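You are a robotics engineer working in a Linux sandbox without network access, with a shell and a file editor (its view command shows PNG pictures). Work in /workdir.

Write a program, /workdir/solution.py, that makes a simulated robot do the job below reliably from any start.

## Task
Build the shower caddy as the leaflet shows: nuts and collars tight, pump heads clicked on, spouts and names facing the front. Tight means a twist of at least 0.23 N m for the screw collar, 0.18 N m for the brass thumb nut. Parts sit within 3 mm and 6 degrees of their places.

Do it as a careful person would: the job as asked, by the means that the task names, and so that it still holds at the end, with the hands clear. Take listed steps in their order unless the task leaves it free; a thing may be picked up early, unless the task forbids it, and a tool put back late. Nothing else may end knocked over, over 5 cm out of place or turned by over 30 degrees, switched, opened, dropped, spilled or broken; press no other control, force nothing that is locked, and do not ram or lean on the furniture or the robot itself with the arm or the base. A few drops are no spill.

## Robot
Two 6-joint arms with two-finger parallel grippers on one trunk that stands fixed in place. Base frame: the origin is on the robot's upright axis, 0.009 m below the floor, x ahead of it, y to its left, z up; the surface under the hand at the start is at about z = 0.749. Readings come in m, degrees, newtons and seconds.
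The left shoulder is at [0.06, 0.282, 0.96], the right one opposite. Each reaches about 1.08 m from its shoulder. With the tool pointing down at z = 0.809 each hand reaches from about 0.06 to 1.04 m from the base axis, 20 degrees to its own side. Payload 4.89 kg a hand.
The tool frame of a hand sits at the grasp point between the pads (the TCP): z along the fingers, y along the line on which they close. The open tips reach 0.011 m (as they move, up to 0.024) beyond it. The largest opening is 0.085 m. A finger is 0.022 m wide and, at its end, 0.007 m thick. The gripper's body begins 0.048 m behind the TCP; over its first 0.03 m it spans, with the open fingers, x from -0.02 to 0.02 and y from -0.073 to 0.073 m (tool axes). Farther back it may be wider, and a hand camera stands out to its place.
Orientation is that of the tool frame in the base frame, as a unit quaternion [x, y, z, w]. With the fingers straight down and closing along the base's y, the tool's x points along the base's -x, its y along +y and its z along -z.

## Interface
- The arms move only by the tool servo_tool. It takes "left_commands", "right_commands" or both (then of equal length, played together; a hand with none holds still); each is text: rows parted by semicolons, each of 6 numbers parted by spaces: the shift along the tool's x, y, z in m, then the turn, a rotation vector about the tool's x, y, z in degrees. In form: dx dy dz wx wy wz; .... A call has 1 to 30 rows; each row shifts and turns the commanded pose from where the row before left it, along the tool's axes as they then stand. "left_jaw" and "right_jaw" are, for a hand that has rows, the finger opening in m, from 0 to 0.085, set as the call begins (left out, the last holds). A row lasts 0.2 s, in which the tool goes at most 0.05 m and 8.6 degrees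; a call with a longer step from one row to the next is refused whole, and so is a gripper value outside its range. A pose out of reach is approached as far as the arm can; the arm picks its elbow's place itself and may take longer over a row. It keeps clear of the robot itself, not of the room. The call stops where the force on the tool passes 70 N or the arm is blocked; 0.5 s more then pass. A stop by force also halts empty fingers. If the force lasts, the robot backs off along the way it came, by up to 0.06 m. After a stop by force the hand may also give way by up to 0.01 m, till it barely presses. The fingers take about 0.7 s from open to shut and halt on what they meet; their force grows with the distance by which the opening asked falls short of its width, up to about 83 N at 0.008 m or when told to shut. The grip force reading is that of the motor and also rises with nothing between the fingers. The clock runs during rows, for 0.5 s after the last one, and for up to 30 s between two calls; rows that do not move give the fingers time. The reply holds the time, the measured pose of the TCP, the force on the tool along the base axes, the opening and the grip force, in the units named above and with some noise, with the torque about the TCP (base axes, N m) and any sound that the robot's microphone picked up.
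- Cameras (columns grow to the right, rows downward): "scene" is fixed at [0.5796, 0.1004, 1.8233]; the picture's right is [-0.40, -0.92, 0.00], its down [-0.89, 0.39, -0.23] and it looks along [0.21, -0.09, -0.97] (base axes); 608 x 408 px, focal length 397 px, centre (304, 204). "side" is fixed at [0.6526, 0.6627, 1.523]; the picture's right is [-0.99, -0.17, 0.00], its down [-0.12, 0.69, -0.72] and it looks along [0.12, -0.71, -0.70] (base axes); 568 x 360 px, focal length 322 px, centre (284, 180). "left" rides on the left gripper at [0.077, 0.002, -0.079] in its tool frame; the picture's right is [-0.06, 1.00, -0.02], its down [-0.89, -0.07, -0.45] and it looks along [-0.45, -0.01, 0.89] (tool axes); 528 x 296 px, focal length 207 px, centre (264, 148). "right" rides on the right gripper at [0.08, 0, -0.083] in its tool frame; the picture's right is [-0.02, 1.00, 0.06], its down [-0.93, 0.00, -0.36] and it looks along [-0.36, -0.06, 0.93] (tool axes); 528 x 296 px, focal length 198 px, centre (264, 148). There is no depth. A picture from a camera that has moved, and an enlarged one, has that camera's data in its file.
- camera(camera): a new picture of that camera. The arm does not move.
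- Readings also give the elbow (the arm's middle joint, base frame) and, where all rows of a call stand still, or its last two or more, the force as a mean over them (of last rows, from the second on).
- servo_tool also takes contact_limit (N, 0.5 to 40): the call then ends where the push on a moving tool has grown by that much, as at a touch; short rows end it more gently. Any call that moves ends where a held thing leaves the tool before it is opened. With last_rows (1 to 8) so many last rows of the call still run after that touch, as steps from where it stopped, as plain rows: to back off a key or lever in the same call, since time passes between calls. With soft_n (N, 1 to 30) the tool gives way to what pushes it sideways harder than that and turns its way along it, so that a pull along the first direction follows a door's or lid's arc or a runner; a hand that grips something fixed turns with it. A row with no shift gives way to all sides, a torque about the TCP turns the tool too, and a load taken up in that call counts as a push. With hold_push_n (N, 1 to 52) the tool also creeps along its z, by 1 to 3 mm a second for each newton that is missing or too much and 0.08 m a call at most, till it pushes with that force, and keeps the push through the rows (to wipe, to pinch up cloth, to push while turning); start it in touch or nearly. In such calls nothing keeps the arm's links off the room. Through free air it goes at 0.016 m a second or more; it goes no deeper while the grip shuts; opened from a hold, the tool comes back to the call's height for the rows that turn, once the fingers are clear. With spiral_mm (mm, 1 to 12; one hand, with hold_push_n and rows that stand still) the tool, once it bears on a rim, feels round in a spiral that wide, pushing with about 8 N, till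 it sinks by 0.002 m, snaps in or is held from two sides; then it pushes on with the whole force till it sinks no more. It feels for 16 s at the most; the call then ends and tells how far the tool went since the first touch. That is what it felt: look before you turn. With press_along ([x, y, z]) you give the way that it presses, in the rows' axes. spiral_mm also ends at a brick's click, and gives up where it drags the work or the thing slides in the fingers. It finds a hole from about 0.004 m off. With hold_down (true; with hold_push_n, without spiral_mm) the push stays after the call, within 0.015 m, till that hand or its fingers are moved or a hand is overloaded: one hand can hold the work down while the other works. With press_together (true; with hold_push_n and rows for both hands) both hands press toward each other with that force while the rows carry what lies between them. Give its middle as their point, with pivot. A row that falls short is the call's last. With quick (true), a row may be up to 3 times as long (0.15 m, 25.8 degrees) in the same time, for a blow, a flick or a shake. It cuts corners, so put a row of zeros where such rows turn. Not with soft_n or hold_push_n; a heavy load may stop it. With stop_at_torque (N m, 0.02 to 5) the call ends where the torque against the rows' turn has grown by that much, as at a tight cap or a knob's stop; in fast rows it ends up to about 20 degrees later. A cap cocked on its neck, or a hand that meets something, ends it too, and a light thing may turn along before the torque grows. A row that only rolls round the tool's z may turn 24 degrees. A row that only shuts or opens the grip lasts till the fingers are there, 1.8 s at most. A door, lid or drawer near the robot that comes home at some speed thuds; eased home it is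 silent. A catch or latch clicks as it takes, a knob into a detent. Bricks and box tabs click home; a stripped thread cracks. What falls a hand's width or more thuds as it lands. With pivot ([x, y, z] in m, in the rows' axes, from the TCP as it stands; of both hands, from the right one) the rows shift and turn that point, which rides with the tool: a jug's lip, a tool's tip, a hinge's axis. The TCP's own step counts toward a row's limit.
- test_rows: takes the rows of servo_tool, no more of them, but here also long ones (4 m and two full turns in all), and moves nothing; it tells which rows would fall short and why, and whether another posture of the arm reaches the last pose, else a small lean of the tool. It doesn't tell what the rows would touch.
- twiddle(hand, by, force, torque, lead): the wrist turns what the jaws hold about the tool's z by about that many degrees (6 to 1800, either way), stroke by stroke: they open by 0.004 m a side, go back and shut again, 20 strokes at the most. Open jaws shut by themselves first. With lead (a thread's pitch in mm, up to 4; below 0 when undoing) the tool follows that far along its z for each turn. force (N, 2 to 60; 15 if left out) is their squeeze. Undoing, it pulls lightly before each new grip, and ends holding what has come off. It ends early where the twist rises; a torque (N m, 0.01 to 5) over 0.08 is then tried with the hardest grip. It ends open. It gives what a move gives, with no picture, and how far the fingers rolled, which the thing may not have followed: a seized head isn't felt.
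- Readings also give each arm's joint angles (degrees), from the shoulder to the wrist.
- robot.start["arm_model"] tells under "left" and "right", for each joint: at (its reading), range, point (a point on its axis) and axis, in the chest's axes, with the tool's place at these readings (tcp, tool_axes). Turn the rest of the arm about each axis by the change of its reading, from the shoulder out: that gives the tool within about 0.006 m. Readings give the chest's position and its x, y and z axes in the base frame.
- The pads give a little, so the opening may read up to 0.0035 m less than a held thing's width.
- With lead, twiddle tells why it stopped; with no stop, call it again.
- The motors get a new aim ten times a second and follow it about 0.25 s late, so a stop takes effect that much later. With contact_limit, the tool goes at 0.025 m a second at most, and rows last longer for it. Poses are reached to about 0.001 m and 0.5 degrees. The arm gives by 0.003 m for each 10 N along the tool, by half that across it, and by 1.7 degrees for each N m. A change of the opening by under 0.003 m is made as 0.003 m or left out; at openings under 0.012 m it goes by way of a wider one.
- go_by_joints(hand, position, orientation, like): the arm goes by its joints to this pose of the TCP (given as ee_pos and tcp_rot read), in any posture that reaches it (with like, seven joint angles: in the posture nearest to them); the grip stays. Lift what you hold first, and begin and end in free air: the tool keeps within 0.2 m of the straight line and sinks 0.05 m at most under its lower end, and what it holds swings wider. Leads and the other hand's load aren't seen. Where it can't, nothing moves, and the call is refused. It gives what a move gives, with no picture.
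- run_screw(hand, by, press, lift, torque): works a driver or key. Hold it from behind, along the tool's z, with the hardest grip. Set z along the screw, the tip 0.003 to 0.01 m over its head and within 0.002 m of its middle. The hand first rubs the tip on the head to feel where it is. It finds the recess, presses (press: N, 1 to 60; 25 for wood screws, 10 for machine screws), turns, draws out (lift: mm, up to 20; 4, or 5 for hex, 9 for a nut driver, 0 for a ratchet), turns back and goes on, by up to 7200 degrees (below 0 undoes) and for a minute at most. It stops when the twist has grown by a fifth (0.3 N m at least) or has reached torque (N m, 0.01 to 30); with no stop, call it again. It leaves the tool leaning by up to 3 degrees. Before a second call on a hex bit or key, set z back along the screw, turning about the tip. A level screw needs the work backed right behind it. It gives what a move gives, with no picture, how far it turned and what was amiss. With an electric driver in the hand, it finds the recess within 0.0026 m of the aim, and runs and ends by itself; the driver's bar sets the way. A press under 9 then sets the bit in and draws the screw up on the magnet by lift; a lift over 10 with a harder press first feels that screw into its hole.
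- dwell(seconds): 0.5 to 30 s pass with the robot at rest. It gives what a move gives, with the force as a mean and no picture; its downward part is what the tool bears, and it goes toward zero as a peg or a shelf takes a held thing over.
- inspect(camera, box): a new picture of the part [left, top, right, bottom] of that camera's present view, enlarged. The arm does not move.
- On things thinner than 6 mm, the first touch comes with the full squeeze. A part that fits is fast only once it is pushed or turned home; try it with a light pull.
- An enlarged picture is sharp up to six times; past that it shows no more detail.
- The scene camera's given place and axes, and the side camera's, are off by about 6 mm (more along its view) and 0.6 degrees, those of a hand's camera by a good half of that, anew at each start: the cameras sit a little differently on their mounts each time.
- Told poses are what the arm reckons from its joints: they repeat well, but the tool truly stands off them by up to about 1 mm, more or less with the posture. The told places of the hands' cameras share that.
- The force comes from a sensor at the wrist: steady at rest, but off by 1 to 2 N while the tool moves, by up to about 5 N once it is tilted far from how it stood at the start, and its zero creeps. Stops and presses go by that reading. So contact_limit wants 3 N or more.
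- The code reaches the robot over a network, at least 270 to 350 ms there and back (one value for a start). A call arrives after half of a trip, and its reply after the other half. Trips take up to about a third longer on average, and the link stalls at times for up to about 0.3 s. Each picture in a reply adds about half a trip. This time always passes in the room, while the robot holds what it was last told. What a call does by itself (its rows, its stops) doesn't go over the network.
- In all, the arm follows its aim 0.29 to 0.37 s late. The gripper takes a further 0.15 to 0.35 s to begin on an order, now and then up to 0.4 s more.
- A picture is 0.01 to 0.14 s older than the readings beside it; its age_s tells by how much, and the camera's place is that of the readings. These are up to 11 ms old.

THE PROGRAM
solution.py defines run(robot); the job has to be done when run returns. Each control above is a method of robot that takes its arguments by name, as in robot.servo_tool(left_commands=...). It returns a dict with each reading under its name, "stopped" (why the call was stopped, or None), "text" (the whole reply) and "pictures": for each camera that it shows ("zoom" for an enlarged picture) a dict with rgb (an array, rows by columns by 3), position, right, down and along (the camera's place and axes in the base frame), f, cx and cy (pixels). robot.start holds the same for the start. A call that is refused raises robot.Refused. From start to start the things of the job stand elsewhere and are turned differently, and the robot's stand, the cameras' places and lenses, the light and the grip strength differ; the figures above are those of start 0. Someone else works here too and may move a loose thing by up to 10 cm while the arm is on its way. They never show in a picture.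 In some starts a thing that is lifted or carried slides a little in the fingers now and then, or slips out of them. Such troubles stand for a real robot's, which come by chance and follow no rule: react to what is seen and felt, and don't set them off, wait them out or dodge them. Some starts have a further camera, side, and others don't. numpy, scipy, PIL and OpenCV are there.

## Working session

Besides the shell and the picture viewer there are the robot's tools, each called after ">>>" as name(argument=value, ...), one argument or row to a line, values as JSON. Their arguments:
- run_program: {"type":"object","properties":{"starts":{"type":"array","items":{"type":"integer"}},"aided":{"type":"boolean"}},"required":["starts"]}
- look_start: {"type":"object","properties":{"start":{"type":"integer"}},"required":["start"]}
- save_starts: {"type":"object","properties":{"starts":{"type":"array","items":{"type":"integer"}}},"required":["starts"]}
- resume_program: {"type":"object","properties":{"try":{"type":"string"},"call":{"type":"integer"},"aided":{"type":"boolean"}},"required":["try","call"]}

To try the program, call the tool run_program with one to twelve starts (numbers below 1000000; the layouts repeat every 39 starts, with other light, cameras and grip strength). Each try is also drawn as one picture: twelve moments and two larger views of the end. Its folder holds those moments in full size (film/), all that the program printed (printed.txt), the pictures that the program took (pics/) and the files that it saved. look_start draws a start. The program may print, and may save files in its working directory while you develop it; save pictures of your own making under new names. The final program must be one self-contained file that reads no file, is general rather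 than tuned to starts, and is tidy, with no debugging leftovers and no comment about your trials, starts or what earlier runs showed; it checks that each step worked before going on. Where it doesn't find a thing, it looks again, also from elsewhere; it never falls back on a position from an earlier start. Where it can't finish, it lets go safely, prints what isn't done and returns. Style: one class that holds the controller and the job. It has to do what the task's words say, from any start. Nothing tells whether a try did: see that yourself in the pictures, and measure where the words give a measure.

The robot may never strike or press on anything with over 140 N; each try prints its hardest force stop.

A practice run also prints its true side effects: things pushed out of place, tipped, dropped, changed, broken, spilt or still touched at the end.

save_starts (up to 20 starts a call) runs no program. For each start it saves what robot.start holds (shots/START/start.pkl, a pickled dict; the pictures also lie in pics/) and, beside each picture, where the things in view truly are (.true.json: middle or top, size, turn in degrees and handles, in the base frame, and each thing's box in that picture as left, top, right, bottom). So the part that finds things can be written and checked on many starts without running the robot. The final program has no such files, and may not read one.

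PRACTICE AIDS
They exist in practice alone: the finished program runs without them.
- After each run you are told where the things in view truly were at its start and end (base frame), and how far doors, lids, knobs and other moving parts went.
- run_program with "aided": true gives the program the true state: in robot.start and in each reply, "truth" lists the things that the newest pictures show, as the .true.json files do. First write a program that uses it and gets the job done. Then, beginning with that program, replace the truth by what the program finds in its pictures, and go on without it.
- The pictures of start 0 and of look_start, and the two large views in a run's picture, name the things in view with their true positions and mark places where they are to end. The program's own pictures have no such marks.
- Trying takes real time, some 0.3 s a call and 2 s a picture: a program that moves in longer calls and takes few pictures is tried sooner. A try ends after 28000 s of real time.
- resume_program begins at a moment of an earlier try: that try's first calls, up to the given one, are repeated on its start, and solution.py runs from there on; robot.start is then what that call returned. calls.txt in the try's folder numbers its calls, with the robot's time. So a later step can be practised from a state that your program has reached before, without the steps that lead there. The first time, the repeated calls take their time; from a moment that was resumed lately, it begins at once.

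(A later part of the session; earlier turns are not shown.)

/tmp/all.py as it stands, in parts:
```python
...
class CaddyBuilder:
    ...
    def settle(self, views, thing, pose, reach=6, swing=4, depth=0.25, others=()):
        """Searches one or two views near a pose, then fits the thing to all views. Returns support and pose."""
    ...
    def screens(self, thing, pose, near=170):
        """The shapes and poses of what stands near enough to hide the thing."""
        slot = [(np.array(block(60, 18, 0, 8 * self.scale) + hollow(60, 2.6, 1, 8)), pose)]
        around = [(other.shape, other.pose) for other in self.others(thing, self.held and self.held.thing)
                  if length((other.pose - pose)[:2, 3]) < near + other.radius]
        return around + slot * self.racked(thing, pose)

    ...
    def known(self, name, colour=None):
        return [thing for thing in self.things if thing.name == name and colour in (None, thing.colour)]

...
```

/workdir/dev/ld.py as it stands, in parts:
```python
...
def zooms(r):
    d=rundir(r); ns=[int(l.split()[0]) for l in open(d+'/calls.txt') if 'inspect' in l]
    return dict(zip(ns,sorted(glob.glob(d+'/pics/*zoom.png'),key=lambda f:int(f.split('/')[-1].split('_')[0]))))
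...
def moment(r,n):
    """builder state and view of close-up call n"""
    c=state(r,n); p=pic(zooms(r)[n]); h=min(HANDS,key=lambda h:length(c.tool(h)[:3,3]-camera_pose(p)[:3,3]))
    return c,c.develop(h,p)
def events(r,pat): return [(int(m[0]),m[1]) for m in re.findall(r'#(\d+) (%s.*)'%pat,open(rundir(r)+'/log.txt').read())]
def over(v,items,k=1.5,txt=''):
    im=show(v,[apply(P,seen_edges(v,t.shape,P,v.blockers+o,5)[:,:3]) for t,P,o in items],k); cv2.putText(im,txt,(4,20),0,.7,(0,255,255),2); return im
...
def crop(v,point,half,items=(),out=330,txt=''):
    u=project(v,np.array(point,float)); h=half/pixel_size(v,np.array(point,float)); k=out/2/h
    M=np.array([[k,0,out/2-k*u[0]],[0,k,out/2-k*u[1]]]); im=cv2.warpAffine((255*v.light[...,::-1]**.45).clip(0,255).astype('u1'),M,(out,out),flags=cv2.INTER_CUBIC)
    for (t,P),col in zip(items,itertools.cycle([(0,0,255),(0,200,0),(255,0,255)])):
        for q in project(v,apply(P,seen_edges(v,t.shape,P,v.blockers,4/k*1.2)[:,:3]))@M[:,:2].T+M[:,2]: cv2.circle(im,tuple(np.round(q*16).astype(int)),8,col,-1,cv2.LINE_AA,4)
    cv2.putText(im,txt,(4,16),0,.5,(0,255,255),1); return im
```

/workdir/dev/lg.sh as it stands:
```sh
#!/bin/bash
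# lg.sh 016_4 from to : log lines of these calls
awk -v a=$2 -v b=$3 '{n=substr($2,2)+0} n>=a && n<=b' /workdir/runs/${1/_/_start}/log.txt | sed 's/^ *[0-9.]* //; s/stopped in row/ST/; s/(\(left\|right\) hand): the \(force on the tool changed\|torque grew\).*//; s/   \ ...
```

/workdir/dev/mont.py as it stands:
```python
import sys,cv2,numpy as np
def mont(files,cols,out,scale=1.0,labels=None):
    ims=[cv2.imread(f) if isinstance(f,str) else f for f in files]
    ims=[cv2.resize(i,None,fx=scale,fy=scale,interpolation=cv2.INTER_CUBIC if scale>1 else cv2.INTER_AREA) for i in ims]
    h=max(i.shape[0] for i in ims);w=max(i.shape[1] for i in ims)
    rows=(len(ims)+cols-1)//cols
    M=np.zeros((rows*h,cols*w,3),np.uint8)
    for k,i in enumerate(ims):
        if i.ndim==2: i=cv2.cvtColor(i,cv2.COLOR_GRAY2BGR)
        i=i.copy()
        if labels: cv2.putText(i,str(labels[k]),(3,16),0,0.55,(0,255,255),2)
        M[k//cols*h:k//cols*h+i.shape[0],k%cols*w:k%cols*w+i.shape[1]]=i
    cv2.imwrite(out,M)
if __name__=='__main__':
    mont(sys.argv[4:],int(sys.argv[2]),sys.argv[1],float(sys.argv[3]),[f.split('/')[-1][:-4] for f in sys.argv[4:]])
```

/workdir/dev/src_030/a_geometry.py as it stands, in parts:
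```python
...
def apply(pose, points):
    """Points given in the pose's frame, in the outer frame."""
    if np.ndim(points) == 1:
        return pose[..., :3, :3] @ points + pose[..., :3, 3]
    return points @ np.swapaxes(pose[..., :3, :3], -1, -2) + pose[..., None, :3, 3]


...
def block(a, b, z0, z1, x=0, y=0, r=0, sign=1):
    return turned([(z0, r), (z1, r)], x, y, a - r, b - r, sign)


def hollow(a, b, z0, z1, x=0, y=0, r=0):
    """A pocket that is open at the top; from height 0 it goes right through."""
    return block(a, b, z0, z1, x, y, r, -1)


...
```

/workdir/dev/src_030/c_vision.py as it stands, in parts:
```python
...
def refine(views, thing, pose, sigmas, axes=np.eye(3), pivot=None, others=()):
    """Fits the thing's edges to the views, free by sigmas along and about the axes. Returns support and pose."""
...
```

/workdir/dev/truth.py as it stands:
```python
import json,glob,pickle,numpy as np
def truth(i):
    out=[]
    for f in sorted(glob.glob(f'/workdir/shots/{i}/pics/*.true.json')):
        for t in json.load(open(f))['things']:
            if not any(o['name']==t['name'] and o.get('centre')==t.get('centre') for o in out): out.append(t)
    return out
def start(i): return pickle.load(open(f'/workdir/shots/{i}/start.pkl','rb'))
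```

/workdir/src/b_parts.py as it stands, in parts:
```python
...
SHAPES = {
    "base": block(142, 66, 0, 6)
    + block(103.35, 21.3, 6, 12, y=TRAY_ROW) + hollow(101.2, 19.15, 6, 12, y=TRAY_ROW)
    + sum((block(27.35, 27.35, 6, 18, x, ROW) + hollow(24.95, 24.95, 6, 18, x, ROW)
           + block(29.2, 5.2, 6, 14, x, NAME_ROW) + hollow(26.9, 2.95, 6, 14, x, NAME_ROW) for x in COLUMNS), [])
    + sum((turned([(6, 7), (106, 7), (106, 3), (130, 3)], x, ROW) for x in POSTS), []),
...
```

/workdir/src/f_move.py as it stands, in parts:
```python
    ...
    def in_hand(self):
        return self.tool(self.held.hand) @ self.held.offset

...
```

```bash
cd /workdir/dev; ./lg.sh 033_80 30 200 170 | grep -v "left_=0.085"
```

```text
#32 LOOK s=0.9609 z=733.2 missing []
#32 BASE [846. 13.4 733.2] h-81.2 t0.0 -> None
#32 == STEP tray None [0. -25.1 6. ] real 88 cpu 29
#32 HOVER tray light [727.6 34.1 733.2] h90.0 t0.0 left tilt 0 closing 270 90 at [0. 0. 15.4] cost 2
#33 l 25 left_=0.0486 [668.5 95.2 864.7] F [-0.3 -0.1 0.1] T -0.01 -0.05 0.02 gap 48.5 0 e86 s-73
#35 l 4 [727.3 33.5 866.2] F [-0.4 0. 0.5] T 0.0 -0.03 0.0 gap 48.5 0 e68 s-70
#36 fit tray light 0.92 [727.7 34.5 733.1] h90.0 t0.0 moved [0.1 0.4 -0.1] [-0. -0. 0.] [36, 34]
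#37 l 5 [727.7 34.1 789.1] F [-0.2 -0.2 0.9] T 0.02 -0.02 -0.02 gap 48.5 0 e71 s-70
#38 l 6 conta=6 [727.6 34.3 769.1] F [-0.2 -0.1 0.7] T 0.02 -0.03 0.0 gap 48.5 0 e72 s-70
#38 feel False [-0.1 -0.2 0.3]
#39 l 1 left_=0.0301 [727.5 34.4 769.1] F [-0.3 -0.6 0.6] T 0.12 -0.04 0.01 gap 34.3 21 e72 s-70
#40 l 7 [762.8 0.8 790.7] F [-0.2 0.1 0.6] T -0.01 0.02 -0.04 gap 34.3 21 e59 s-60
#42 l 4 [822.4 9.3 790.4] F [-0.2 -0.1 0.4] T 0.02 -0.02 -0.01 gap 34.3 20 e44 s-62
#43 grip tray 0.71 foot [-0. -0.3 -0.1] [-0. 0.2 -0.1]
#43 fit base light 0.81 [846.3 13.6 734. ] h-81.1 t0.0 moved [0.3 0.2 0.8] [0. -0. 0.] [43, 41]
#44 l 1 [822.5 9.1 785. ] F [-0.2 -0.1 0.3] T 0.03 -0.03 0.01 gap 34.3 21 e44 s-62
#45 l 6 conta=4 [823.1 9.5 776.2] F [-0.6 0.2 1.7] T -0.09 -0.04 0.01 gap 34.3 20 e44 s-62 ST 6 
#45 feel True [0.3 -0.3 1.5]
#45 SEEK True [0.3 -0.4 0.5] [-0. 0. -0.]
#46 l 1 left_=0.0433 [823.1 9.5 776.2] F [-0.1 -0.2 0.6] T 0.02 -0.02 0.0 gap 43.7 0 e44 s-62
#47 l 3 [822.8 9.5 815.8] F [-0.3 0. 0. ] T -0.01 -0.03 -0.04 gap 43.7 0 e42 s-62
#49 l 4 [754.3 60. 816.4] F [0.1 -0.2 0.1] T 0.02 0.03 -0.01 gap 43.7 0 e68 s-64
#50 fit tray light 0.65 [823.7 4.7 739.6] h-80.0 t0.0 moved [1.2 -5.2 -0.1] [-0. 0. 1.2] [48, 50]
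#50 !!! insert RuntimeError('the tray sits askew')
#51 l 1 left_=0.0527 [754.5 60.1 816.2] F [0.2 -0.1 0.3] T 0.01 0.04 -0.01 gap 52.8 0 e68 s-64
#52 l 3 [754.7 60.1 846.5] F [-0.4 -0.2 0. ] T 0.02 -0.04 -0.01 gap 52.8 0 e67 s-64
#84 FOLLOW [-0.6 -0.3 -0.3] [-0. 0. 0.]
#85 r 24 right=0.085 [814.9 -333.3 836.8] F [0. -1.4 1.1] T 0.17 0.02 0.03 gap 85.2 0 e82 s-3
#87 r 4 [813.8 -271. 837.3] F [-0.5 -0.8 0.3] T 0.13 -0.07 0.0 gap 85.2 0 e81 s1
#88 EXAM name [812. -270.6 738.6] h68.8 t8.4 -> name 0.84 [811.3 -270.7 738.8] h67.3 t2.0 [88, 86]
#89 r 10 right=0.085 [843.3 -257.2 836.7] F [0.1 -1. 0.5] T 0.15 0.03 0.02 gap 85.2 0 e73 s2
#91 r 4 [843.7 -197.4 837.2] F [-0.1 -1.5 -0.2] T 0.22 -0.01 0.03 gap 85.2 0 e69 s7
#92 EXAM name [843.4 -197. 738. ] h66.5 t1.0 -> name 0.86 [842.3 -197.3 738.2] h66.2 t1.1 [92, 90]
#92 LOOK s=0.9609 z=733.4 missing []
#92 == STEP tray None [0. -25.1 6. ] real 204 cpu 61
#92 HOVER tray light [823.7 4.7 739.6] h-80.0 t0.0 left tilt 0 closing 90 90 at [0. 0. 15.4] cost 2
#93 r 27 [420.6 -601.7 1097.6] F [0.3 -0.4 0.7] T 0.06 0.04 -0.02 gap 85.2 0 e109 s-46
#94 l 26 left_=0.0486 [757.9 54.7 873.8] F [0.1 -0.1 0.6] T 0.02 0.01 -0.01 gap 48.5 0 e64 s-62
#96 l 4 [823.2 4.2 872.1] F [0. 0. 0.8] T -0.04 0.03 -0.01 gap 48.5 0 e37 s-60
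#97 fit tray light 0.68 [823.9 5.3 739.2] h-81.2 t3.6 moved [0.1 1.1 -0.5] [-3.4 -1.3 -1.2] [97, 95]
#98 l 5 [823. 7.1 793.1] F [-0.1 -0.4 0.6] T 0.04 -0.01 -0.02 gap 48.5 0 e47 s-62
#99 l 6 conta=6 [823.6 7.6 772.9] F [-0.3 -0.3 0.6] T 0.05 -0.02 0.0 gap 48.5 0 e48 s-62
#99 feel False [0.4 0.2 0.2]
#100 l 1 left_=0.0285 [823.5 7.4 774.2] F [-0.3 -0.8 4.1] T 0.15 -0.02 -0.04 gap 34.3 21 e48 s-62
#101 l 7 [762.5 0.5 790. ] F [0. -0.3 0.5] T 0.05 0.01 0.0 gap 28.8 0 e59 s-60 ST 7 (left hand): the held thing left the tool; the commanded pose is now the measured one
#101 !!! insert RuntimeError('the tray has slipped out of the fingers')
#102 l 1 left_=0.0378 [762.6 0.6 789.7] F [0. -0.2 0.3] T 0.04 0.01 -0.01 gap 37.7 0 e59 s-60
#103 l 3 [762.7 0.5 819.8] F [0.1 0.3 0.4] T -0.04 0.02 -0.04 gap 37.7 0 e58 s-60
#135 FOLLOW [0.7 0.1 -0.2] [-0. 0. 0.]
#136 r 21 right=0.085 [752.2 -138.7 910.2] F [0.2 -1.7 0.5] T 0.23 0.02 0.03 gap 85.2 0 e81 s13
#138 r 4 [812.3 -77.8 913.5] F [0.2 -0.8 0.1] T 0.12 0.01 0.0 gap 85.2 0 e62 s16
#139 EXAM tray [811.1 -77.8 748.5] h95.1 t5.3 -> tray 0.65 [810.9 -78.1 749.2] h95.0 t5.4 [139, 137]
#139 LOOK s=0.9609 z=733.4 missing []
#139 == STEP tray None [0. -25.1 6. ] real 271 cpu 79
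#139 HOVER tray light [810.9 -78.1 749.2] h95.0 t5.4 right tilt 0 closing 90 90 at [38.4 0. 15.4] cost 17
#140 r 18 right=0.0486 [757.2 -104.2 887.3] F [0.5 -0.8 0.9] T 0.1 0.04 -0.02 gap 49.2 0 e62 s-81
#142 r 4 [810.2 -39.2 881.3] F [-0.1 -0.5 0.4] T 0.06 -0.03 -0.02 gap 49.2 0 e38 s-78
#143 fit tray light 0.92 [810.5 -78.7 750.7] h95.0 t8.2 moved [0. -0.5 1.5] [-0.4 2.7 0.1] [143, 141]
#144 r 5 [812.1 -39.6 803.9] F [0. -0.5 0.7] T 0.06 -0.03 -0.02 gap 49.2 0 e38 s-78
#145 r 6 conta=6 [812. -39.7 783.8] F [0. -0.6 0.2] T 0.08 -0.01 -0.03 gap 49.2 0 e39 s-78
#145 feel False [-0.1 -0.1 0.1]
#146 r 1 right=0.0261 [812. -39.7 783.7] F [0.4 -0.4 0.5] T 0.05 0.02 -0.02 gap 25.9 0 e39 s-78
#146 !!! take RuntimeError('the tray was not gripped: it is not between the fingers')
#147 r 1 right=0.0349 [812. -39.7 783.9] F [0.3 0. 0.7] T -0.01 0.02 -0.02 gap 35.3 0 e39 s-78
#148 r 3 [812. -40.1 813.4] F [0.7 -1.2 -0.7] T 0.14 0.1 -0.05 gap 35.3 0 e38 s-78
#180 FOLLOW [-0. -0.1 -0.1] [-0. 0. -0.]
#181 r 21 right=0.085 [748.4 -139.3 912.3] F [-0.5 -0.4 1. ] T 0.05 -0.07 -0.01 gap 85.2 0 e82 s12
#183 r 4 [807.2 -78.7 913.9] F [0.1 -1.2 0. ] T 0.15 -0.01 0.01 gap 85.2 0 e63 s16
#184 EXAM tray [806.6 -78.5 748.7] h100.2 t1.0 -> tray 0.71 [805.8 -78.7 750.6] h100.1 t2.6 [184, 182]
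#184 LOOK s=0.9609 z=733.4 missing []
#184 == STEP tray None [0. -25.1 6. ] real 326 cpu 94
#184 HOVER tray light [805.8 -78.7 750.6] h100.1 t2.6 left tilt -10 closing 270 90 at [0. 0. 15.4] cost 11
#185 r 23 [420.1 -599.4 1100.4] F [0. -0.7 -0.2] T 0.09 0.0 -0.02 gap 85.2 0 e109 s-46
#186 l 28 left_=0.0486 [737.7 -28.7 886.1] F [-0.3 -0.7 1. ] T 0.13 -0.03 -0.02 gap 49.2 0 e62 s-58
#188 l 4 [806.1 -77.1 885.1] F [-0.6 -0.8 0.6] T 0.1 -0.06 -0.01 gap 49.2 0 e34 s-57
#189 fit tray light 0.86 [805. -75.6 752. ] h100.1 t3.4 moved [-0.6 3.1 1.4] [-0. 0.8 0. ] [189, 187]
#190 l 5 [807.1 -74.3 807.7] F [-0.3 -0.8 0.7] T 0.14 -0.04 -0.03 gap 49.2 0 e38 s-58
#191 l 6 conta=6 [807. -74. 787.] F [0.1 -0.8 0.7] T 0.14 0.03 -0.03 gap 49.2 0 e39 s-57
#191 feel False [0.1 -0.4 -0.2]
#192 l 1 left_=0.0261 [807. -74. 787.3] F [-0.1 -0.8 1.1] T 0.13 0.02 -0.02 gap 34.1 28 e39 s-57
#193 l 6 [763.4 1.6 790.6] F [-0.2 -0.6 0.7] T 0.11 0.0 -0.01 gap 34.1 28 e66 s-62
#195 l 4 [822. 10.3 791.1] F [-0.3 -0.9 0.1] T 0.12 -0.02 -0.03 gap 34.1 28 e53 s-64
#196 grip tray 0.82 foot [0.2 0.3 -0. ] [-0. 0.4 0. ]
#196 fit base light 0.81 [846.8 13.7 733.8] h-81.1 t0.0 moved [0.4 0.4 0.3] [0. 0. -0.] [196, 194]
#197 l 1 [822.7 11.1 784.6] F [-0.4 -1. 1. ] T 0.09 -0.03 0.0 gap 34.1 28 e53 s-64
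#198 l 6 conta=4 [822.8 11.4 786.9] F [-0.5 -1.1 0.8] T 0.18 -0.05 -0.02 gap 25.9 0 e53 s-64 ST 1 (left hand): the held thing left the tool; the commanded pose is now the
#198 !!! feel RuntimeError('the tray has slipped out of the fingers')
#198 feel None [0.2 0.1 13. ]
#199 l 1 left_=0.0349 [823. 11.5 787.2] F [-0.1 -0.9 0.9] T 0.15 0.0 -0.03 gap 35.3 0 e53 s-64
#200 l 3 [823. 11.3 817. ] F [0. -0.7 0.7] T 0.1 0.02 -0.05 gap 35.3 0 e52 s-64
```

```bash
cd /workdir/dev; cat > t18.py <<'EOF'
from ld import *
c,v1=moment('033_80',48); c,v2=moment('033_80',50); t=c.known('tray')[0]; o=c.screens(t,t.pose); vs=[v1,v2]
a=refine(vs,t,t.pose,(3,3,.6,.1,.1,3),others=o); b=c.settle(vs,t,t.pose,5,4,.6,o)
print(a[0],(a[1]-t.pose)[:3,3],b[0],(b[1]-t.pose)[:3,3]); d=refine(vs,t,t.pose,(.7,.7,.6,.1,.1,.5),others=o); print(d[0],(d[1]-t.pose)[:3,3])
cv2.imwrite('/workdir/view/a.png',np.vstack([np.hstack([over(v,[(t,P,o)],1.3) for v in vs]) for P in (t.pose,b[1])]))
EOF
python3 t18.py; sed -n 102,270p ../src/c_vision.py
```

```text
0.6512122089157797 [ 0.48 -0.39  0.16] 0.684232532604176 [ 1.18 -5.2  -0.14]
0.6398034274783017 [ 0.36 -0.19  0.53]
    return canvas


def seen_edges(view, shape, pose, others=(), spacing=4):
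    """The edges of a shape, in its own frame, that neither it nor the other (shape, pose) pairs hide."""
    eye = view.pose[:3, 3]
    middle = apply(pose, Z * shape[:, 5].max() / 2)
    found = edges(shape, apply(inverse(pose), eye), max(spacing * pixel_size(view, middle), 0.4))
    found = found[within(view, project(view, apply(pose, found[:, :3])))]
    for body, place in [(shape, pose), *others]:
        back = inverse(place)
        found = found[~hidden(body, apply(back @ pose, found[:, :3]), apply(back, eye))]
    return found


def edge_pixels(view, found, pose, camera=None):
    """Where edge points fall in a view, and their normals there."""
    pixels = project(view, apply(pose, found[:, :3]), camera)
    along = unit(project(view, apply(pose, found[:, :3] + 0.1 * found[:, 3:]), camera) - pixels)
    return pixels, along[..., ::-1] * (-1, 1)


def doubled(normals):
    return np.stack([normals[..., 0] ** 2 - normals[..., 1] ** 2, 2 * normals[..., 0] * normals[..., 1]], axis=-1)


def support(view, found, poses):
    """From 0 to 1, for one pose or each of several: how well the picture shows these edges."""
    if len(found) < 12:
        return 0.0
    pixels, normals = edge_pixels(view, found, poses)
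    return ((sample(view.grain, pixels) * doubled(normals)).sum(-1) * within(view, pixels)).mean(-1)


def nearest_edges(view, pixels, normals, spread):
    """How far along its normal the picture's edge lies from each pixel, and how clear that edge is."""
    offsets = np.arange(-2.5 * spread - 1, 2.5 * spread + 1.01, 0.25)
    lines = pixels[:, None] + offsets[:, None] * normals[:, None]
    beside = (normals[:, ::-1] * (-1.5, 1.5))[:, None]
    profile = sum(sample(view.light, lines + k * beside, cv2.INTER_CUBIC) for k in (-1, 0, 1)) / 3
    slope, contrast = (length(ndimage.gaussian_filter1d(p, 2, axis=1, order=1))
                       for p in (profile, 4 * perceived(profile) / view.noise))
    if view.heed is not None:
        contrast *= sample(view.heed, lines) ** 2
    peaks = (slope == ndimage.maximum_filter1d(slope, 15, axis=1)) & (contrast > 1.5)
    score = (peaks * contrast ** 0.7 * np.exp(-0.5 * (offsets / spread) ** 2))[:, 1:-1]
    best, rows = score.argmax(1) + 1, np.arange(len(pixels))
    before, peak, after = (slope[rows, best + k] for k in (-1, 0, 1))
    between = np.clip(0.5 * (before - after) / np.minimum(before - 2 * peak + after, -1e-12), -1, 1)
    return offsets[best] + 0.25 * between, score.any(1) * np.minimum(contrast[rows, best] / 6, 1)


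def adjust(sightings, place, sigmas, spreads):
    """Fits parameters with these prior sigmas to the (view, edges) sightings.

    place(x) gives, for each sighting, the pose of its edges and the pose of its camera.
    """
    sigmas = np.asarray(sigmas, float)
    x = np.zeros(len(sigmas))

    def pixels_at(values):
        return np.vstack([project(view, apply(pose, found[:, :3]), camera)
                          for (view, found), (pose, camera) in zip(sightings, place(values * sigmas))])

    start = pixels_at(x)
    motion = np.stack([100 * (pixels_at(step) - start) for step in 0.01 * np.eye(len(x))], axis=-1)
    for spread in spreads:
        misses, normals, weights = [], [], []
        for (view, found), (pose, camera) in zip(sightings, place(x * sigmas)):
            pixels, across = edge_pixels(view, found, pose, camera)
            miss, clear = nearest_edges(view, pixels, across, spread)
            misses.append(miss)
            normals.append(across)
            weights.append(clear * min(1, 40 / len(clear)))
        misses, weights = np.concatenate(misses), np.concatenate(weights)
        slopes = (motion * np.vstack(normals)[..., None]).sum(1)
        step = np.zeros(len(x))
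        for _ in range(6):
            trust = weights / (1 + ((misses - slopes @ step) / (0.5 * spread)) ** 2) / spread ** 2
            step = np.linalg.solve((slopes.T * trust) @ slopes + np.eye(len(x)), slopes.T @ (trust * misses) - x)
        x += step
    return x * sigmas


def silhouette(view, thing, pose):
    return [project(view, apply(pose, hull)) for hull in thing.hulls]


def sweep(view, thing, poses, reach, normal=Z, others=()):
    """Slides the thing, in each of the poses, over the picture. Returns the best score and pose."""
    view, size = focused(view, thing, poses[0]), pixel_size(view, apply(poses[0], thing.middle))
    cell = max(1.0, np.clip(reach / 8, thing.radius / 120, thing.radius / 20) / size)
    colour = shade(view, thing.colour).astype(np.float32) - shade(view, "table")
    evidence = cv2.resize(np.dstack([view.grain * max(1, 0.6 * cell), colour]).astype(np.float32), None,
                          fx=1 / cell, fy=1 / cell, interpolation=cv2.INTER_AREA)
    span = int(reach / size / cell) + 1
    evidence = np.pad(cv2.GaussianBlur(evidence, (0, 0), 0.7), ((span, span + 2), (span, span + 2), (0, 0)))
    best = (-1.0, poses[0])
    for pose in poses:
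        found = seen_edges(view, thing.shape, pose, others, 2 * cell)
        if len(found) < 12:
            continue
        pixels, normals = edge_pixels(view, found, pose)
        cells = ((pixels + 0.5) / cell).astype(int)
        low, high = cells.min(0), cells.max(0) + 1
        lines = np.zeros((*(high - low)[::-1], 2), np.float32)
        np.add.at(lines, tuple((cells - low).T[::-1]), doubled(normals) / len(cells))
        area = fill(np.zeros(lines.shape[:2], np.float32),
                    [(outline + 0.5) / cell - 0.5 - low for outline in silhouette(view, thing, pose)], 1)
        area *= fill(np.zeros_like(area), [(pixels + 0.5) / cell - 0.5 - low], 1)
        template = np.dstack([lines, 0.5 * area / max(area.sum(), 1)]).astype(np.float32)
        window = evidence[low[1]:high[1] + 2 * span, low[0]:high[0] + 2 * span]
        _, score, _, where = cv2.minMaxLoc(cv2.matchTemplate(window, template, cv2.TM_CCORR))
        if score > best[0]:
            anchor = apply(pose, found[:, :3].mean(0))
            there = sight(view, project(view, anchor) + (np.array(where) - span) * cell, anchor, normal)
            best = (score, moved(pose, there - anchor))
    return best


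def refine(views, thing, pose, sigmas, axes=np.eye(3), pivot=None, others=()):
    """Fits the thing's edges to the views, free by sigmas along and about the axes. Returns support and pose."""
    pivot = apply(pose, thing.middle) if pivot is None else pivot
    views = [focused(view, thing, pose) for view in views]
    for spreads in ((4, 3, 2, 2), (1.5, 1, 1, 0.7)):
        sightings = [(view, seen_edges(view, thing.shape, pose, [*view.blockers, *others])) for view in views]
        sightings = [(view, found) for view, found in sightings if len(found) >= 12]
        if not sightings:
            return 0.0, pose

        def place(x, start=pose, count=len(sightings)):
            grown = frame(thing.middle) @ np.diag([1 + x[6]] * 3 + [1]) @ frame(-thing.middle)
            return [(moved(start, axes @ x[:3], axes @ x[3:6], pivot) @ grown, None)] * count

        pose = place(np.r_[adjust(sightings, place, (*sigmas, 0.01 if len(views) > 1 else 0.003), spreads)[:6], 0])[0][0]
    return np.average([support(view, found, pose) for view, found in sightings],
                      weights=[len(found) for _, found in sightings]), pose


def weakest(views, thing, pose, others):
    """The support of the thing's edges in that direction in which they have the least."""
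    shown, expected = np.zeros((2, 2)), np.eye(2)
    for view in views:
        pixels, normals = edge_pixels(view, seen_edges(view, thing.shape, pose, [*view.blockers, *others]), pose)
        if len(pixels):
            shown += normals.T * (sample(view.grain, pixels) * doubled(normals)).sum(1) @ normals
            expected += normals.T @ normals
    return np.linalg.eigvals(inverse(expected) @ shown).real.min()


def coverage(view, thing, pose, others):
    """The share of what a view shows of a thing that has its colour."""
    area = fill(np.zeros(view.size[::-1], np.uint8), silhouette(view, thing, pose), 1)
    pixels = np.argwhere(area)[::area.sum() // 600 + 1, ::-1]
    depth = min(pixel_size(view, corner) for corner in apply(pose, (thing.corners[::7] + thing.middle) / 2))
    points = depth * np.c_[pixels - view.centre, np.full(len(pixels), view.f)]
    shown = np.ones(len(pixels), bool)
    for shape, place in [*view.blockers, *others]:
        back = inverse(place) @ view.pose
        shown &= ~hidden(shape, apply(back, points), back[:3, 3])
    return shade(view, thing.colour)[tuple(pixels[shown].T[::-1])].sum() / max(shown.sum(), 0.4 * len(shown), 1)


def pad_edges(opening):
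    """The clearest edges of the two finger pads, in the tool's frame."""
    lines = [((11, 1.6, -35), (11, 1.6, -5)), ((11, 6.65, -35), (11, 6.65, -5)), ((11, 2, -37.5), (11, 6.5, -37.5)),
             ((-11, 0, -30), (-11, 0, -5)), ((-7, 0, 0), (7, 0, 0))]
    return np.vstack([trace((np.array(line) + (0, opening / 2, tip(opening))) * (1, side, 1), 1)
                      for line in lines for side in (1, -1)])
```

View /workdir/view/a.png

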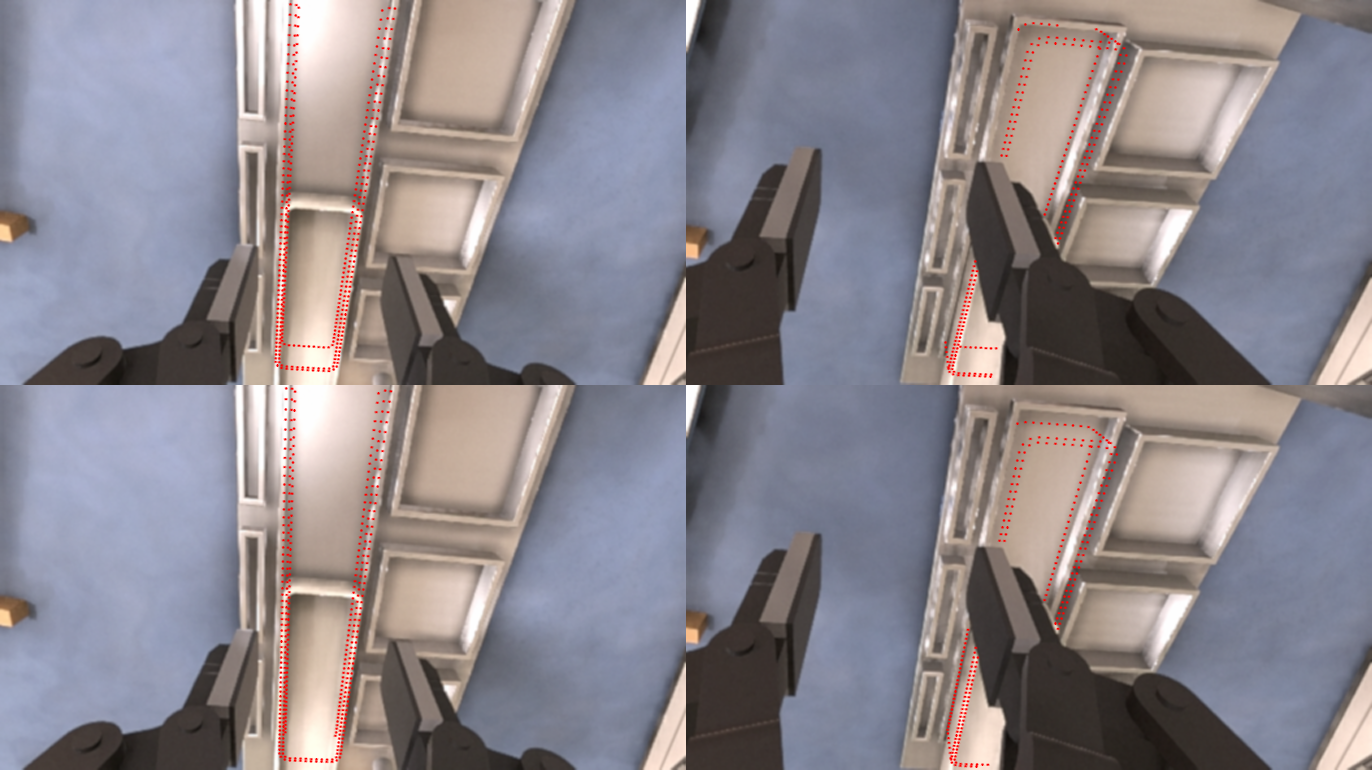

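```bash
cd /workdir/dev; sed -n 76,192p ../src/a_geometry.py; cat > t18.py <<'EOF'
from ld import *
SHAPES['tray']=block(100, 18, 0, 18, r=6) + hollow(48.5, 16, 2, 18, 49.5, r=1)+ hollow(48.5, 16, 2, 18, -49.5, r=1)
ims=[]
for r,ns in (('033_80',(34,36,141)),('033_79',(34,36,41))):
  for n in ns:
    c,v=moment(r,n); t=c.known('tray')[0]; P=c.in_hand() if c.held else t.pose; cl,P=refine([v],t,P,(3,3,.3,.1,.1,3)); ims.append(crop(v,apply(P,t.middle),32,[(t,P)],400,'%.2f'%cl))
cv2.imwrite('/workdir/view/a.png',np.vstack([np.hstack(ims[:3]),np.hstack(ims[3:])]))
EOF
python3 t18.py
```

```text
# ---------------------------------------------------------------- solid models

def turned(profile, x=0, y=0, a=0, b=0, sign=1):
    """Slices of a body that stands out by each (height, radius) from a 2a by 2b rectangle.

    The sign is 1 for a solid, -1 for a hole from above and -2 for a hole from below.
    """
    return [(x, y, a, b, z0, z1, r0, r1, sign) for (z0, r0), (z1, r1) in zip(profile, profile[1:]) if z1 > z0]


def block(a, b, z0, z1, x=0, y=0, r=0, sign=1):
    return turned([(z0, r), (z1, r)], x, y, a - r, b - r, sign)


def hollow(a, b, z0, z1, x=0, y=0, r=0):
    """A pocket that is open at the top; from height 0 it goes right through."""
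    return block(a, b, z0, z1, x, y, r, -1)


def bore(r, z0, z1, x=0):
    return hollow(r, r, z0, z1, x, 0, r)


def distance(shape, points):
    """The signed distance of points from a shape."""
    x, y, a, b, z0, z1, r0, r1, sign = shape.astype(np.float32).T
    px, py, pz = np.moveaxis(points.astype(np.float32)[..., None], -2, 0)
    dx, dy = abs(px - x) - a, abs(py - y) - b
    flat = np.sqrt(np.maximum(dx, 0) ** 2 + np.maximum(dy, 0) ** 2) + np.minimum(np.maximum(dx, dy), 0)
    side = flat - r0 - (r1 - r0) * np.clip((pz - z0) / (z1 - z0), 0, 1)
    low, high = z0 - 99 * ((sign < 0) & (z0 <= 0)), z1 + 999 * (sign == -1)
    gap = np.maximum(side, np.maximum(low.astype(np.float32) - pz, pz - high.astype(np.float32)))
    return np.maximum(gap[..., sign > 0].min(-1), -gap[..., sign < 0].min(-1, initial=999))


def ring(x, y, a, b, z, r, corner=9):
    """The closed outline of a slice at one height."""
    angles = np.radians(np.add.outer([0, 90, 180, 270], np.linspace(0, 90, corner if r else 1))).ravel()
    signs = np.repeat([(1, 1), (-1, 1), (-1, -1), (1, -1)], len(angles) // 4, axis=0)
    points = np.c_[signs * (a, b) + (x, y) + r * np.c_[np.cos(angles), np.sin(angles)], np.full(len(angles), z)]
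    return np.vstack([points, points[:1]])


def trace(line, step):
    """Evenly spaced points of a polyline, each followed by the line's direction there."""
    run = np.r_[0, np.cumsum(length(np.diff(line, axis=0)))]
    count = int(round(run[-1] / step))
    at = (np.arange(count) + 0.5) * run[-1] / max(count, 1)
    piece = np.searchsorted(run, at) - 1
    along = unit(line[piece + 1] - line[piece])
    return np.c_[line[piece] + along * (at - run[piece])[:, None], along]


def hulls(shape):
    """The corner points of each convex piece of a shape."""
    return [np.vstack([ring(x, y, a, b, z0, r0, 5), ring(x, y, a, b, z1, r1, 5)])
            for x, y, a, b, z0, z1, r0, r1, sign in shape if sign > 0]


def skin(shape, step):
    """Points over the sides of a shape."""
    rings = [ring(x, y, a, b, z0 + t * (z1 - z0), r0 + t * (r1 - r0), 3)
             for x, y, a, b, z0, z1, r0, r1, sign in shape if sign > 0
             for t in np.linspace(0, 1, 1 + int(np.ceil((z1 - z0) / step / 1.5)))]
    points = np.vstack(rings + [trace(line, step)[:, :3] for line in rings])
    return points[np.unique(np.round(points / (step / 3)), axis=0, return_index=True)[1]]


def edges(shape, eye, step):
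    """Points and directions along the creases of a shape and its contours as seen from the eye."""
    lines, below, above = [], {}, {}
    for x, y, a, b, z0, z1, r0, r1, sign in shape:
        below[x, y, a, b, z1, r1] = above[x, y, a, b, z0, r0] = np.degrees(np.arctan2(r1 - r0, z1 - z0))
        for cx, cy in sorted({(x + i * a, y + j * b) for i in (1, -1) for j in (1, -1)}):
            toward = np.arctan2(eye[1] - cy, eye[0] - cx)
            graze = (r0 + (r1 - r0) * (eye[2] - z0) / (z1 - z0)) / max(np.hypot(eye[0] - cx, eye[1] - cy), 1e-6)
            if r0 == r1 == 0:
                lines.append(np.array([(cx, cy, z0), (cx, cy, z1)]))
            elif sign > 0 and abs(graze) < 1:
                for angle in (toward + np.arccos(graze), toward - np.arccos(graze)):
                    c, s = np.cos(angle), np.sin(angle)
                    if c * (cx - x) >= 0 and s * (cy - y) >= 0:
                        lines.append(np.array([(cx + r0 * c, cy + r0 * s, z0), (cx + r1 * c, cy + r1 * s, z1)]))
    found = [trace(line, step) for line in lines]
    for rim in {**below, **above}:
        points = trace(ring(*rim, corner=17), step)
        if abs(below.get(rim, 90) - above.get(rim, -90)) < 35:
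            rays = eye - points[:, :3]
            outward = (rays * np.cross(points[:, 3:], Z)).sum(1)
            lower, upper = (outward * np.cos(slant) - rays[:, 2] * np.sin(slant)
                            for slant in np.radians([below.get(rim, 90), above.get(rim, -90)]))
            points = points[lower * upper < 0]
        found.append(points)
    found = np.vstack(found)
    return found[abs(distance(shape, found[:, :3])) < 0.1]


def hidden(shape, points, eye):
    """Which of the points the shape hides from the eye."""
    rays = unit(eye - points)
    x, y, a, b, z0, z1, r0, r1, _ = shape.T
    r = np.maximum(r0, r1)
    box = np.array([np.min([x - a - r, y - b - r, z0], axis=1), np.max([x + a + r, y + b + r, z1], axis=1)])
    crossing = (box[:, None] - points) / np.where(abs(rays) < 1e-9, 1e-9, rays)
    gone = np.maximum(crossing.min(0).max(1), 0.6)
    end = np.minimum(crossing.max(0).min(1), length(eye - points) - 5)
    blocked = np.zeros(len(points), bool)
    for _ in range(40):
        live = np.flatnonzero(~blocked & (gone < end))
        if not len(live):
            break
        gap = distance(shape, points[live] + gone[live, None] * rays[live])
        blocked[live] = gap < -0.12
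        gone[live] += np.maximum(gap, 0) + 0.4 + 0.02 * gone[live]
    return blocked
```

View /workdir/view/a.png

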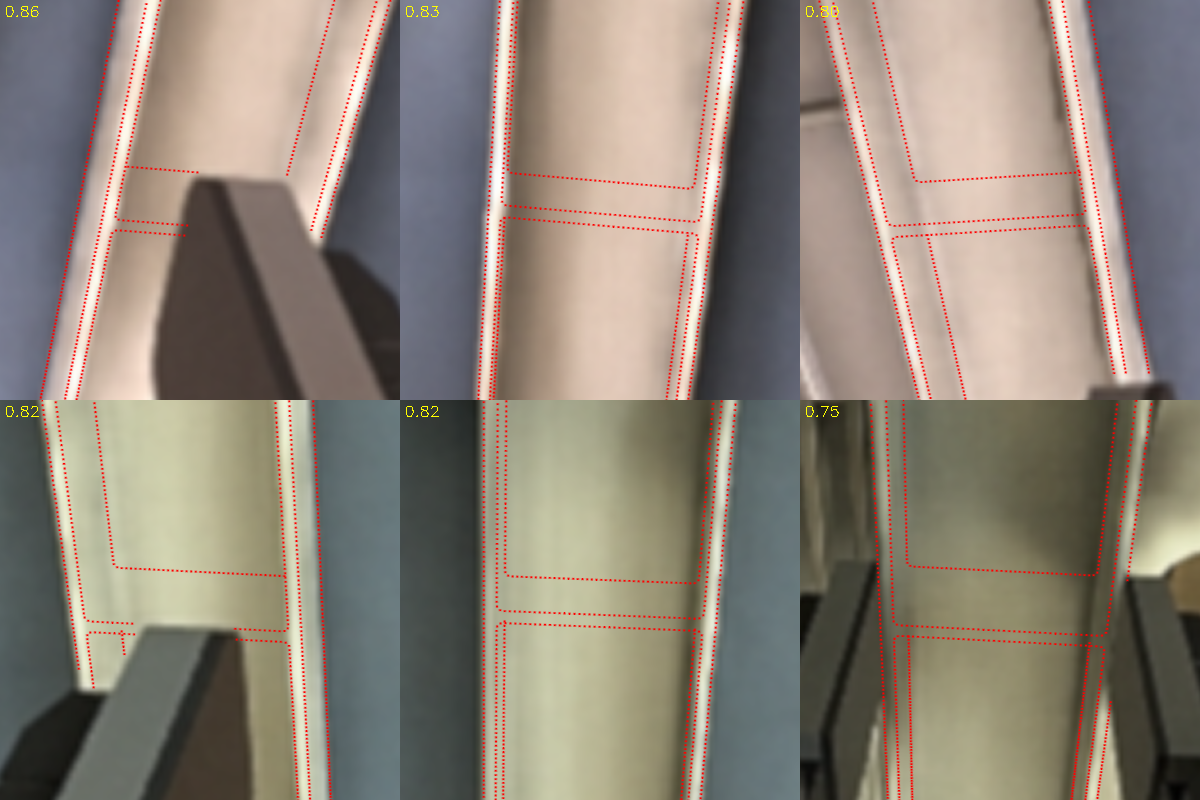

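```bash
cd /workdir/dev; cat > t18.py <<'EOF'
from ld import *
ims=[]
for n in (36,41,43,48,95,97):
    c,v=moment('033_80',n); t=c.known('tray')[0]; P=c.in_hand() if c.held else t.pose; ims.append(over(v,[(t,P,[])],.9,str(n)))
cv2.imwrite('/workdir/view/a.png',np.vstack([np.hstack(ims[:3]),np.hstack(ims[3:])]))
EOF
python3 t18.py
```

```text
(no output)
```

View /workdir/view/a.png

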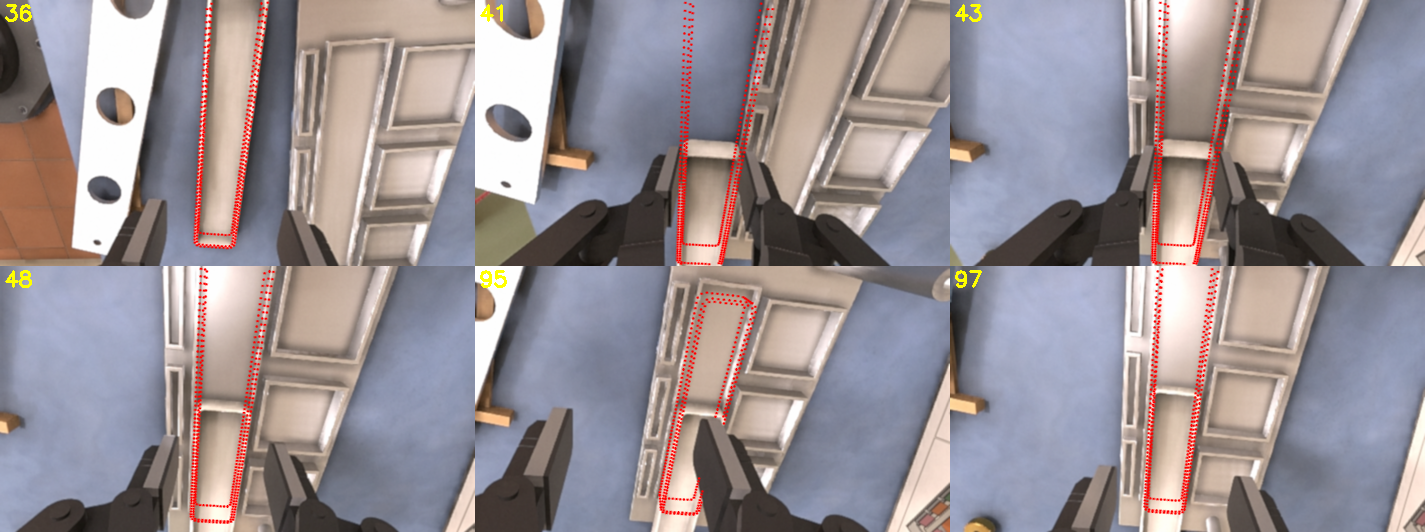

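```bash
cd /workdir/dev; cat > t18.py <<'EOF'
from sim import *
def one(r):
    out=[]; z=zooms(r)
    for n,e in events(r,'grip '):
        if n-2 not in z: continue
        try: c,v=moment(r,n-2); c2,v2=moment(r,n)
        except Exception as x: continue
        if not c.held or not c2.held: continue
        t=c.held.thing; res=[]
        for cc,vv in ((c,v),(c2,v2)):
            P=cc.in_hand(); res.append(refine([vv],t,P,(.7,.7,.4,.5,.5,1),others=cc.screens(t,P))[0])
        out.append((t.name,r,n,*res))
    return out
rs=['033_%d'%i for i in (31,37,78,79,80,81,82,83)]+['030_%d'%i for i in (24,28,32,34,35,38)]
R=sum(mp.Pool(2).map(one,rs),[]); pickle.dump(R,open('/tmp/grips.pkl','wb'))
for k in sorted({a[0] for a in R}):
    A=np.array([a[3:] for a in R if a[0]==k]); print(k,len(A),'side',np.percentile(A[:,0],[0,5,25,50]),'home',np.percentile(A[:,1],[0,5,25,50]),[(a[1],a[2],round(float(a[3]),2),round(float(a[4]),2)) for a in R if a[0]==k and min(a[3:])<.5][:8])
EOF
python3 t18.py; for r in 033_83 030_24 030_31; do grep -B7 "take RuntimeError('the .*not between" ../runs/${r/_/_start}/log.txt | cut -c8-150; done
```

```text
bottle 27 side [0.31 0.43 0.49 0.67] home [0.3  0.37 0.52 0.66] [('033_31', 73, 0.31, 0.35), ('033_31', 91, 0.45, 0.41), ('033_79', 62, 0.44, 0.5), ('033_79', 80, 0.49, 0.54), ('030_24', 62, 0.46, 0.46), ('030_24', 80, 0.43, 0.47), ('030_24', 98, 0.48, 0.66), ('030_34', 75, 0.46, 0.3)]
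collar 36 side [0.62 0.67 0.71 0.75] home [0.61 0.66 0.69 0.72] []
head 36 side [0.5  0.63 0.68 0.7 ] home [0.59 0.65 0.69 0.71] []
name 51 side [0.3  0.4  0.58 0.7 ] home [0.35 0.46 0.68 0.73] [('033_31', 583, 0.43, 0.47), ('033_37', 826, 0.46, 0.49), ('033_78', 587, 0.3, 0.35), ('033_81', 540, 0.4, 0.45), ('033_81', 575, 0.41, 0.46), ('033_81', 610, 0.4, 0.49), ('033_81', 694, 0.39, 0.48), ('030_24', 740, 0.5, 0.71)]
nut 24 side [0.69 0.72 0.79 0.82] home [0.71 0.71 0.76 0.79] []
plate 12 side [0.76 0.76 0.8  0.83] home [0.75 0.78 0.84 0.86] []
pump 36 side [0.42 0.5  0.55 0.6 ] home [0.46 0.48 0.56 0.61] [('033_83', 350, 0.59, 0.46), ('030_24', 303, 0.42, 0.55), ('030_24', 321, 0.51, 0.48), ('030_24', 339, 0.55, 0.48), ('030_28', 311, 0.49, 0.52)]
tray 15 side [0.55 0.73 0.83 0.84] home [0.71 0.78 0.84 0.86] []
#197   . r 26 right=0.0407 [ 745.7 -241.8  802.9] F [-1.4  0.4  1.9] T -0.09 -0.12 -0.06 gap 40.3 0 e101 s-7
#199   . r 4 [ 734.6 -183.4  802.2] F [-1.6  0.2  1.6] T -0.04 -0.17 -0.06 gap 40.3 0 e100 s-2
#200 fit nut brass 0.85 [ 741.2 -181.9  733.5] h0.4 t0.0 moved [ 0.1  0.  -0.6] [ 0.  0. -0.] [200, 198]
#201   . r 4 [ 735.1 -182.7  781.6] F [-0.8  0.   1.8] T -0.03 -0.06 -0.02 gap 40.3 0 e100 s-2
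#202   . r 5 conta=6 [ 735.1 -182.5  761.7] F [-1.2  0.4  1.3] T -0.06 -0.13 -0.04 gap 40.3 0 e100 s-2
#202 feel False [ 0.2  0.5 -0. ]
#203   . r 1 right=0.0152 [ 735.1 -182.5  761.7] F [-1.3  0.5  1.6] T -0.07 -0.13 -0.06 gap 15.7 0 e100 s-2
#203 !!! take RuntimeError('the nut was not gripped: it is not between the fingers')
#184   . r 22 right=0.0393 [ 687.8 -333.   812.9] F [-0.6 -0.8  0.5] T 0.14 -0.05 0.07 gap 39.6 0 e114 s-4
#186   . r 4 [ 687.2 -273.2  813.1] F [-0.3 -0.3 -0.3] T 0.06 -0.05 0.04 gap 39.6 0 e112 s1
#187 fit nut brass 0.42 [ 694.2 -272.4  743.3] h0.1 t0.0 moved [ 0.   0.8 -1.5] [0.  0.  0.2] [187, 185]
#188   . r 4 [ 687.9 -272.4  791.1] F [-0.2 -0.7 -0.8] T 0.12 -0.05 0.05 gap 39.6 0 e112 s1
#189   . r 5 conta=6 [ 687.8 -272.6  771.4] F [-0.6 -0.2  0.5] T 0.03 -0.05 0.04 gap 39.6 0 e112 s1
#189 feel False [ 0.2 -0.2 -0.1]
#190   . r 1 right=0.0169 [ 688.7 -272.4  771.3] F [-0.5 -0.5  0.5] T 0.09 -0.06 0.06 gap 16.5 0 e112 s1
#190 !!! take RuntimeError('the nut was not gripped: it is not between the fingers')
#368   . l 20 left_=0.045 [663.4 369.1 809.3] F [ 0.2 -0.4  1.1] T 0.06 0.04 0.02 gap 44.9 0 e112 s-8
#370   . l 4 [662.4 309.1 809. ] F [ 0.  -0.5  1.2] T 0.07 0.02 0.01 gap 44.9 0 e111 s-2
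#371 fit collar dark 0.87 [666.1 308.4 741.8] h0.1 t0.0 moved [ 0.5 -0.5 -0.3] [-0. -0. -0.] [371, 369]
#372   . l 4 [662.7 308.  789. ] F [ 0.  -0.2  0.9] T 0.03 0.01 0.03 gap 44.9 0 e112 s-2
#373   . l 6 conta=6 [663.  308.2 768.6] F [-0.2 -1.1  0.9] T 0.14 0.0 0.05 gap 44.9 0 e112 s-2
#373 feel False [ 0.2 -0.2  0. ]
#374   . l 1 left_=0.023 [662.9 308.1 768.5] F [ 0.1 -0.9  0.7] T 0.12 0.02 0.04 gap 22.8 0 e112 s-2
#374 !!! take RuntimeError('the collar was not gripped: it is not between the fingers')
```

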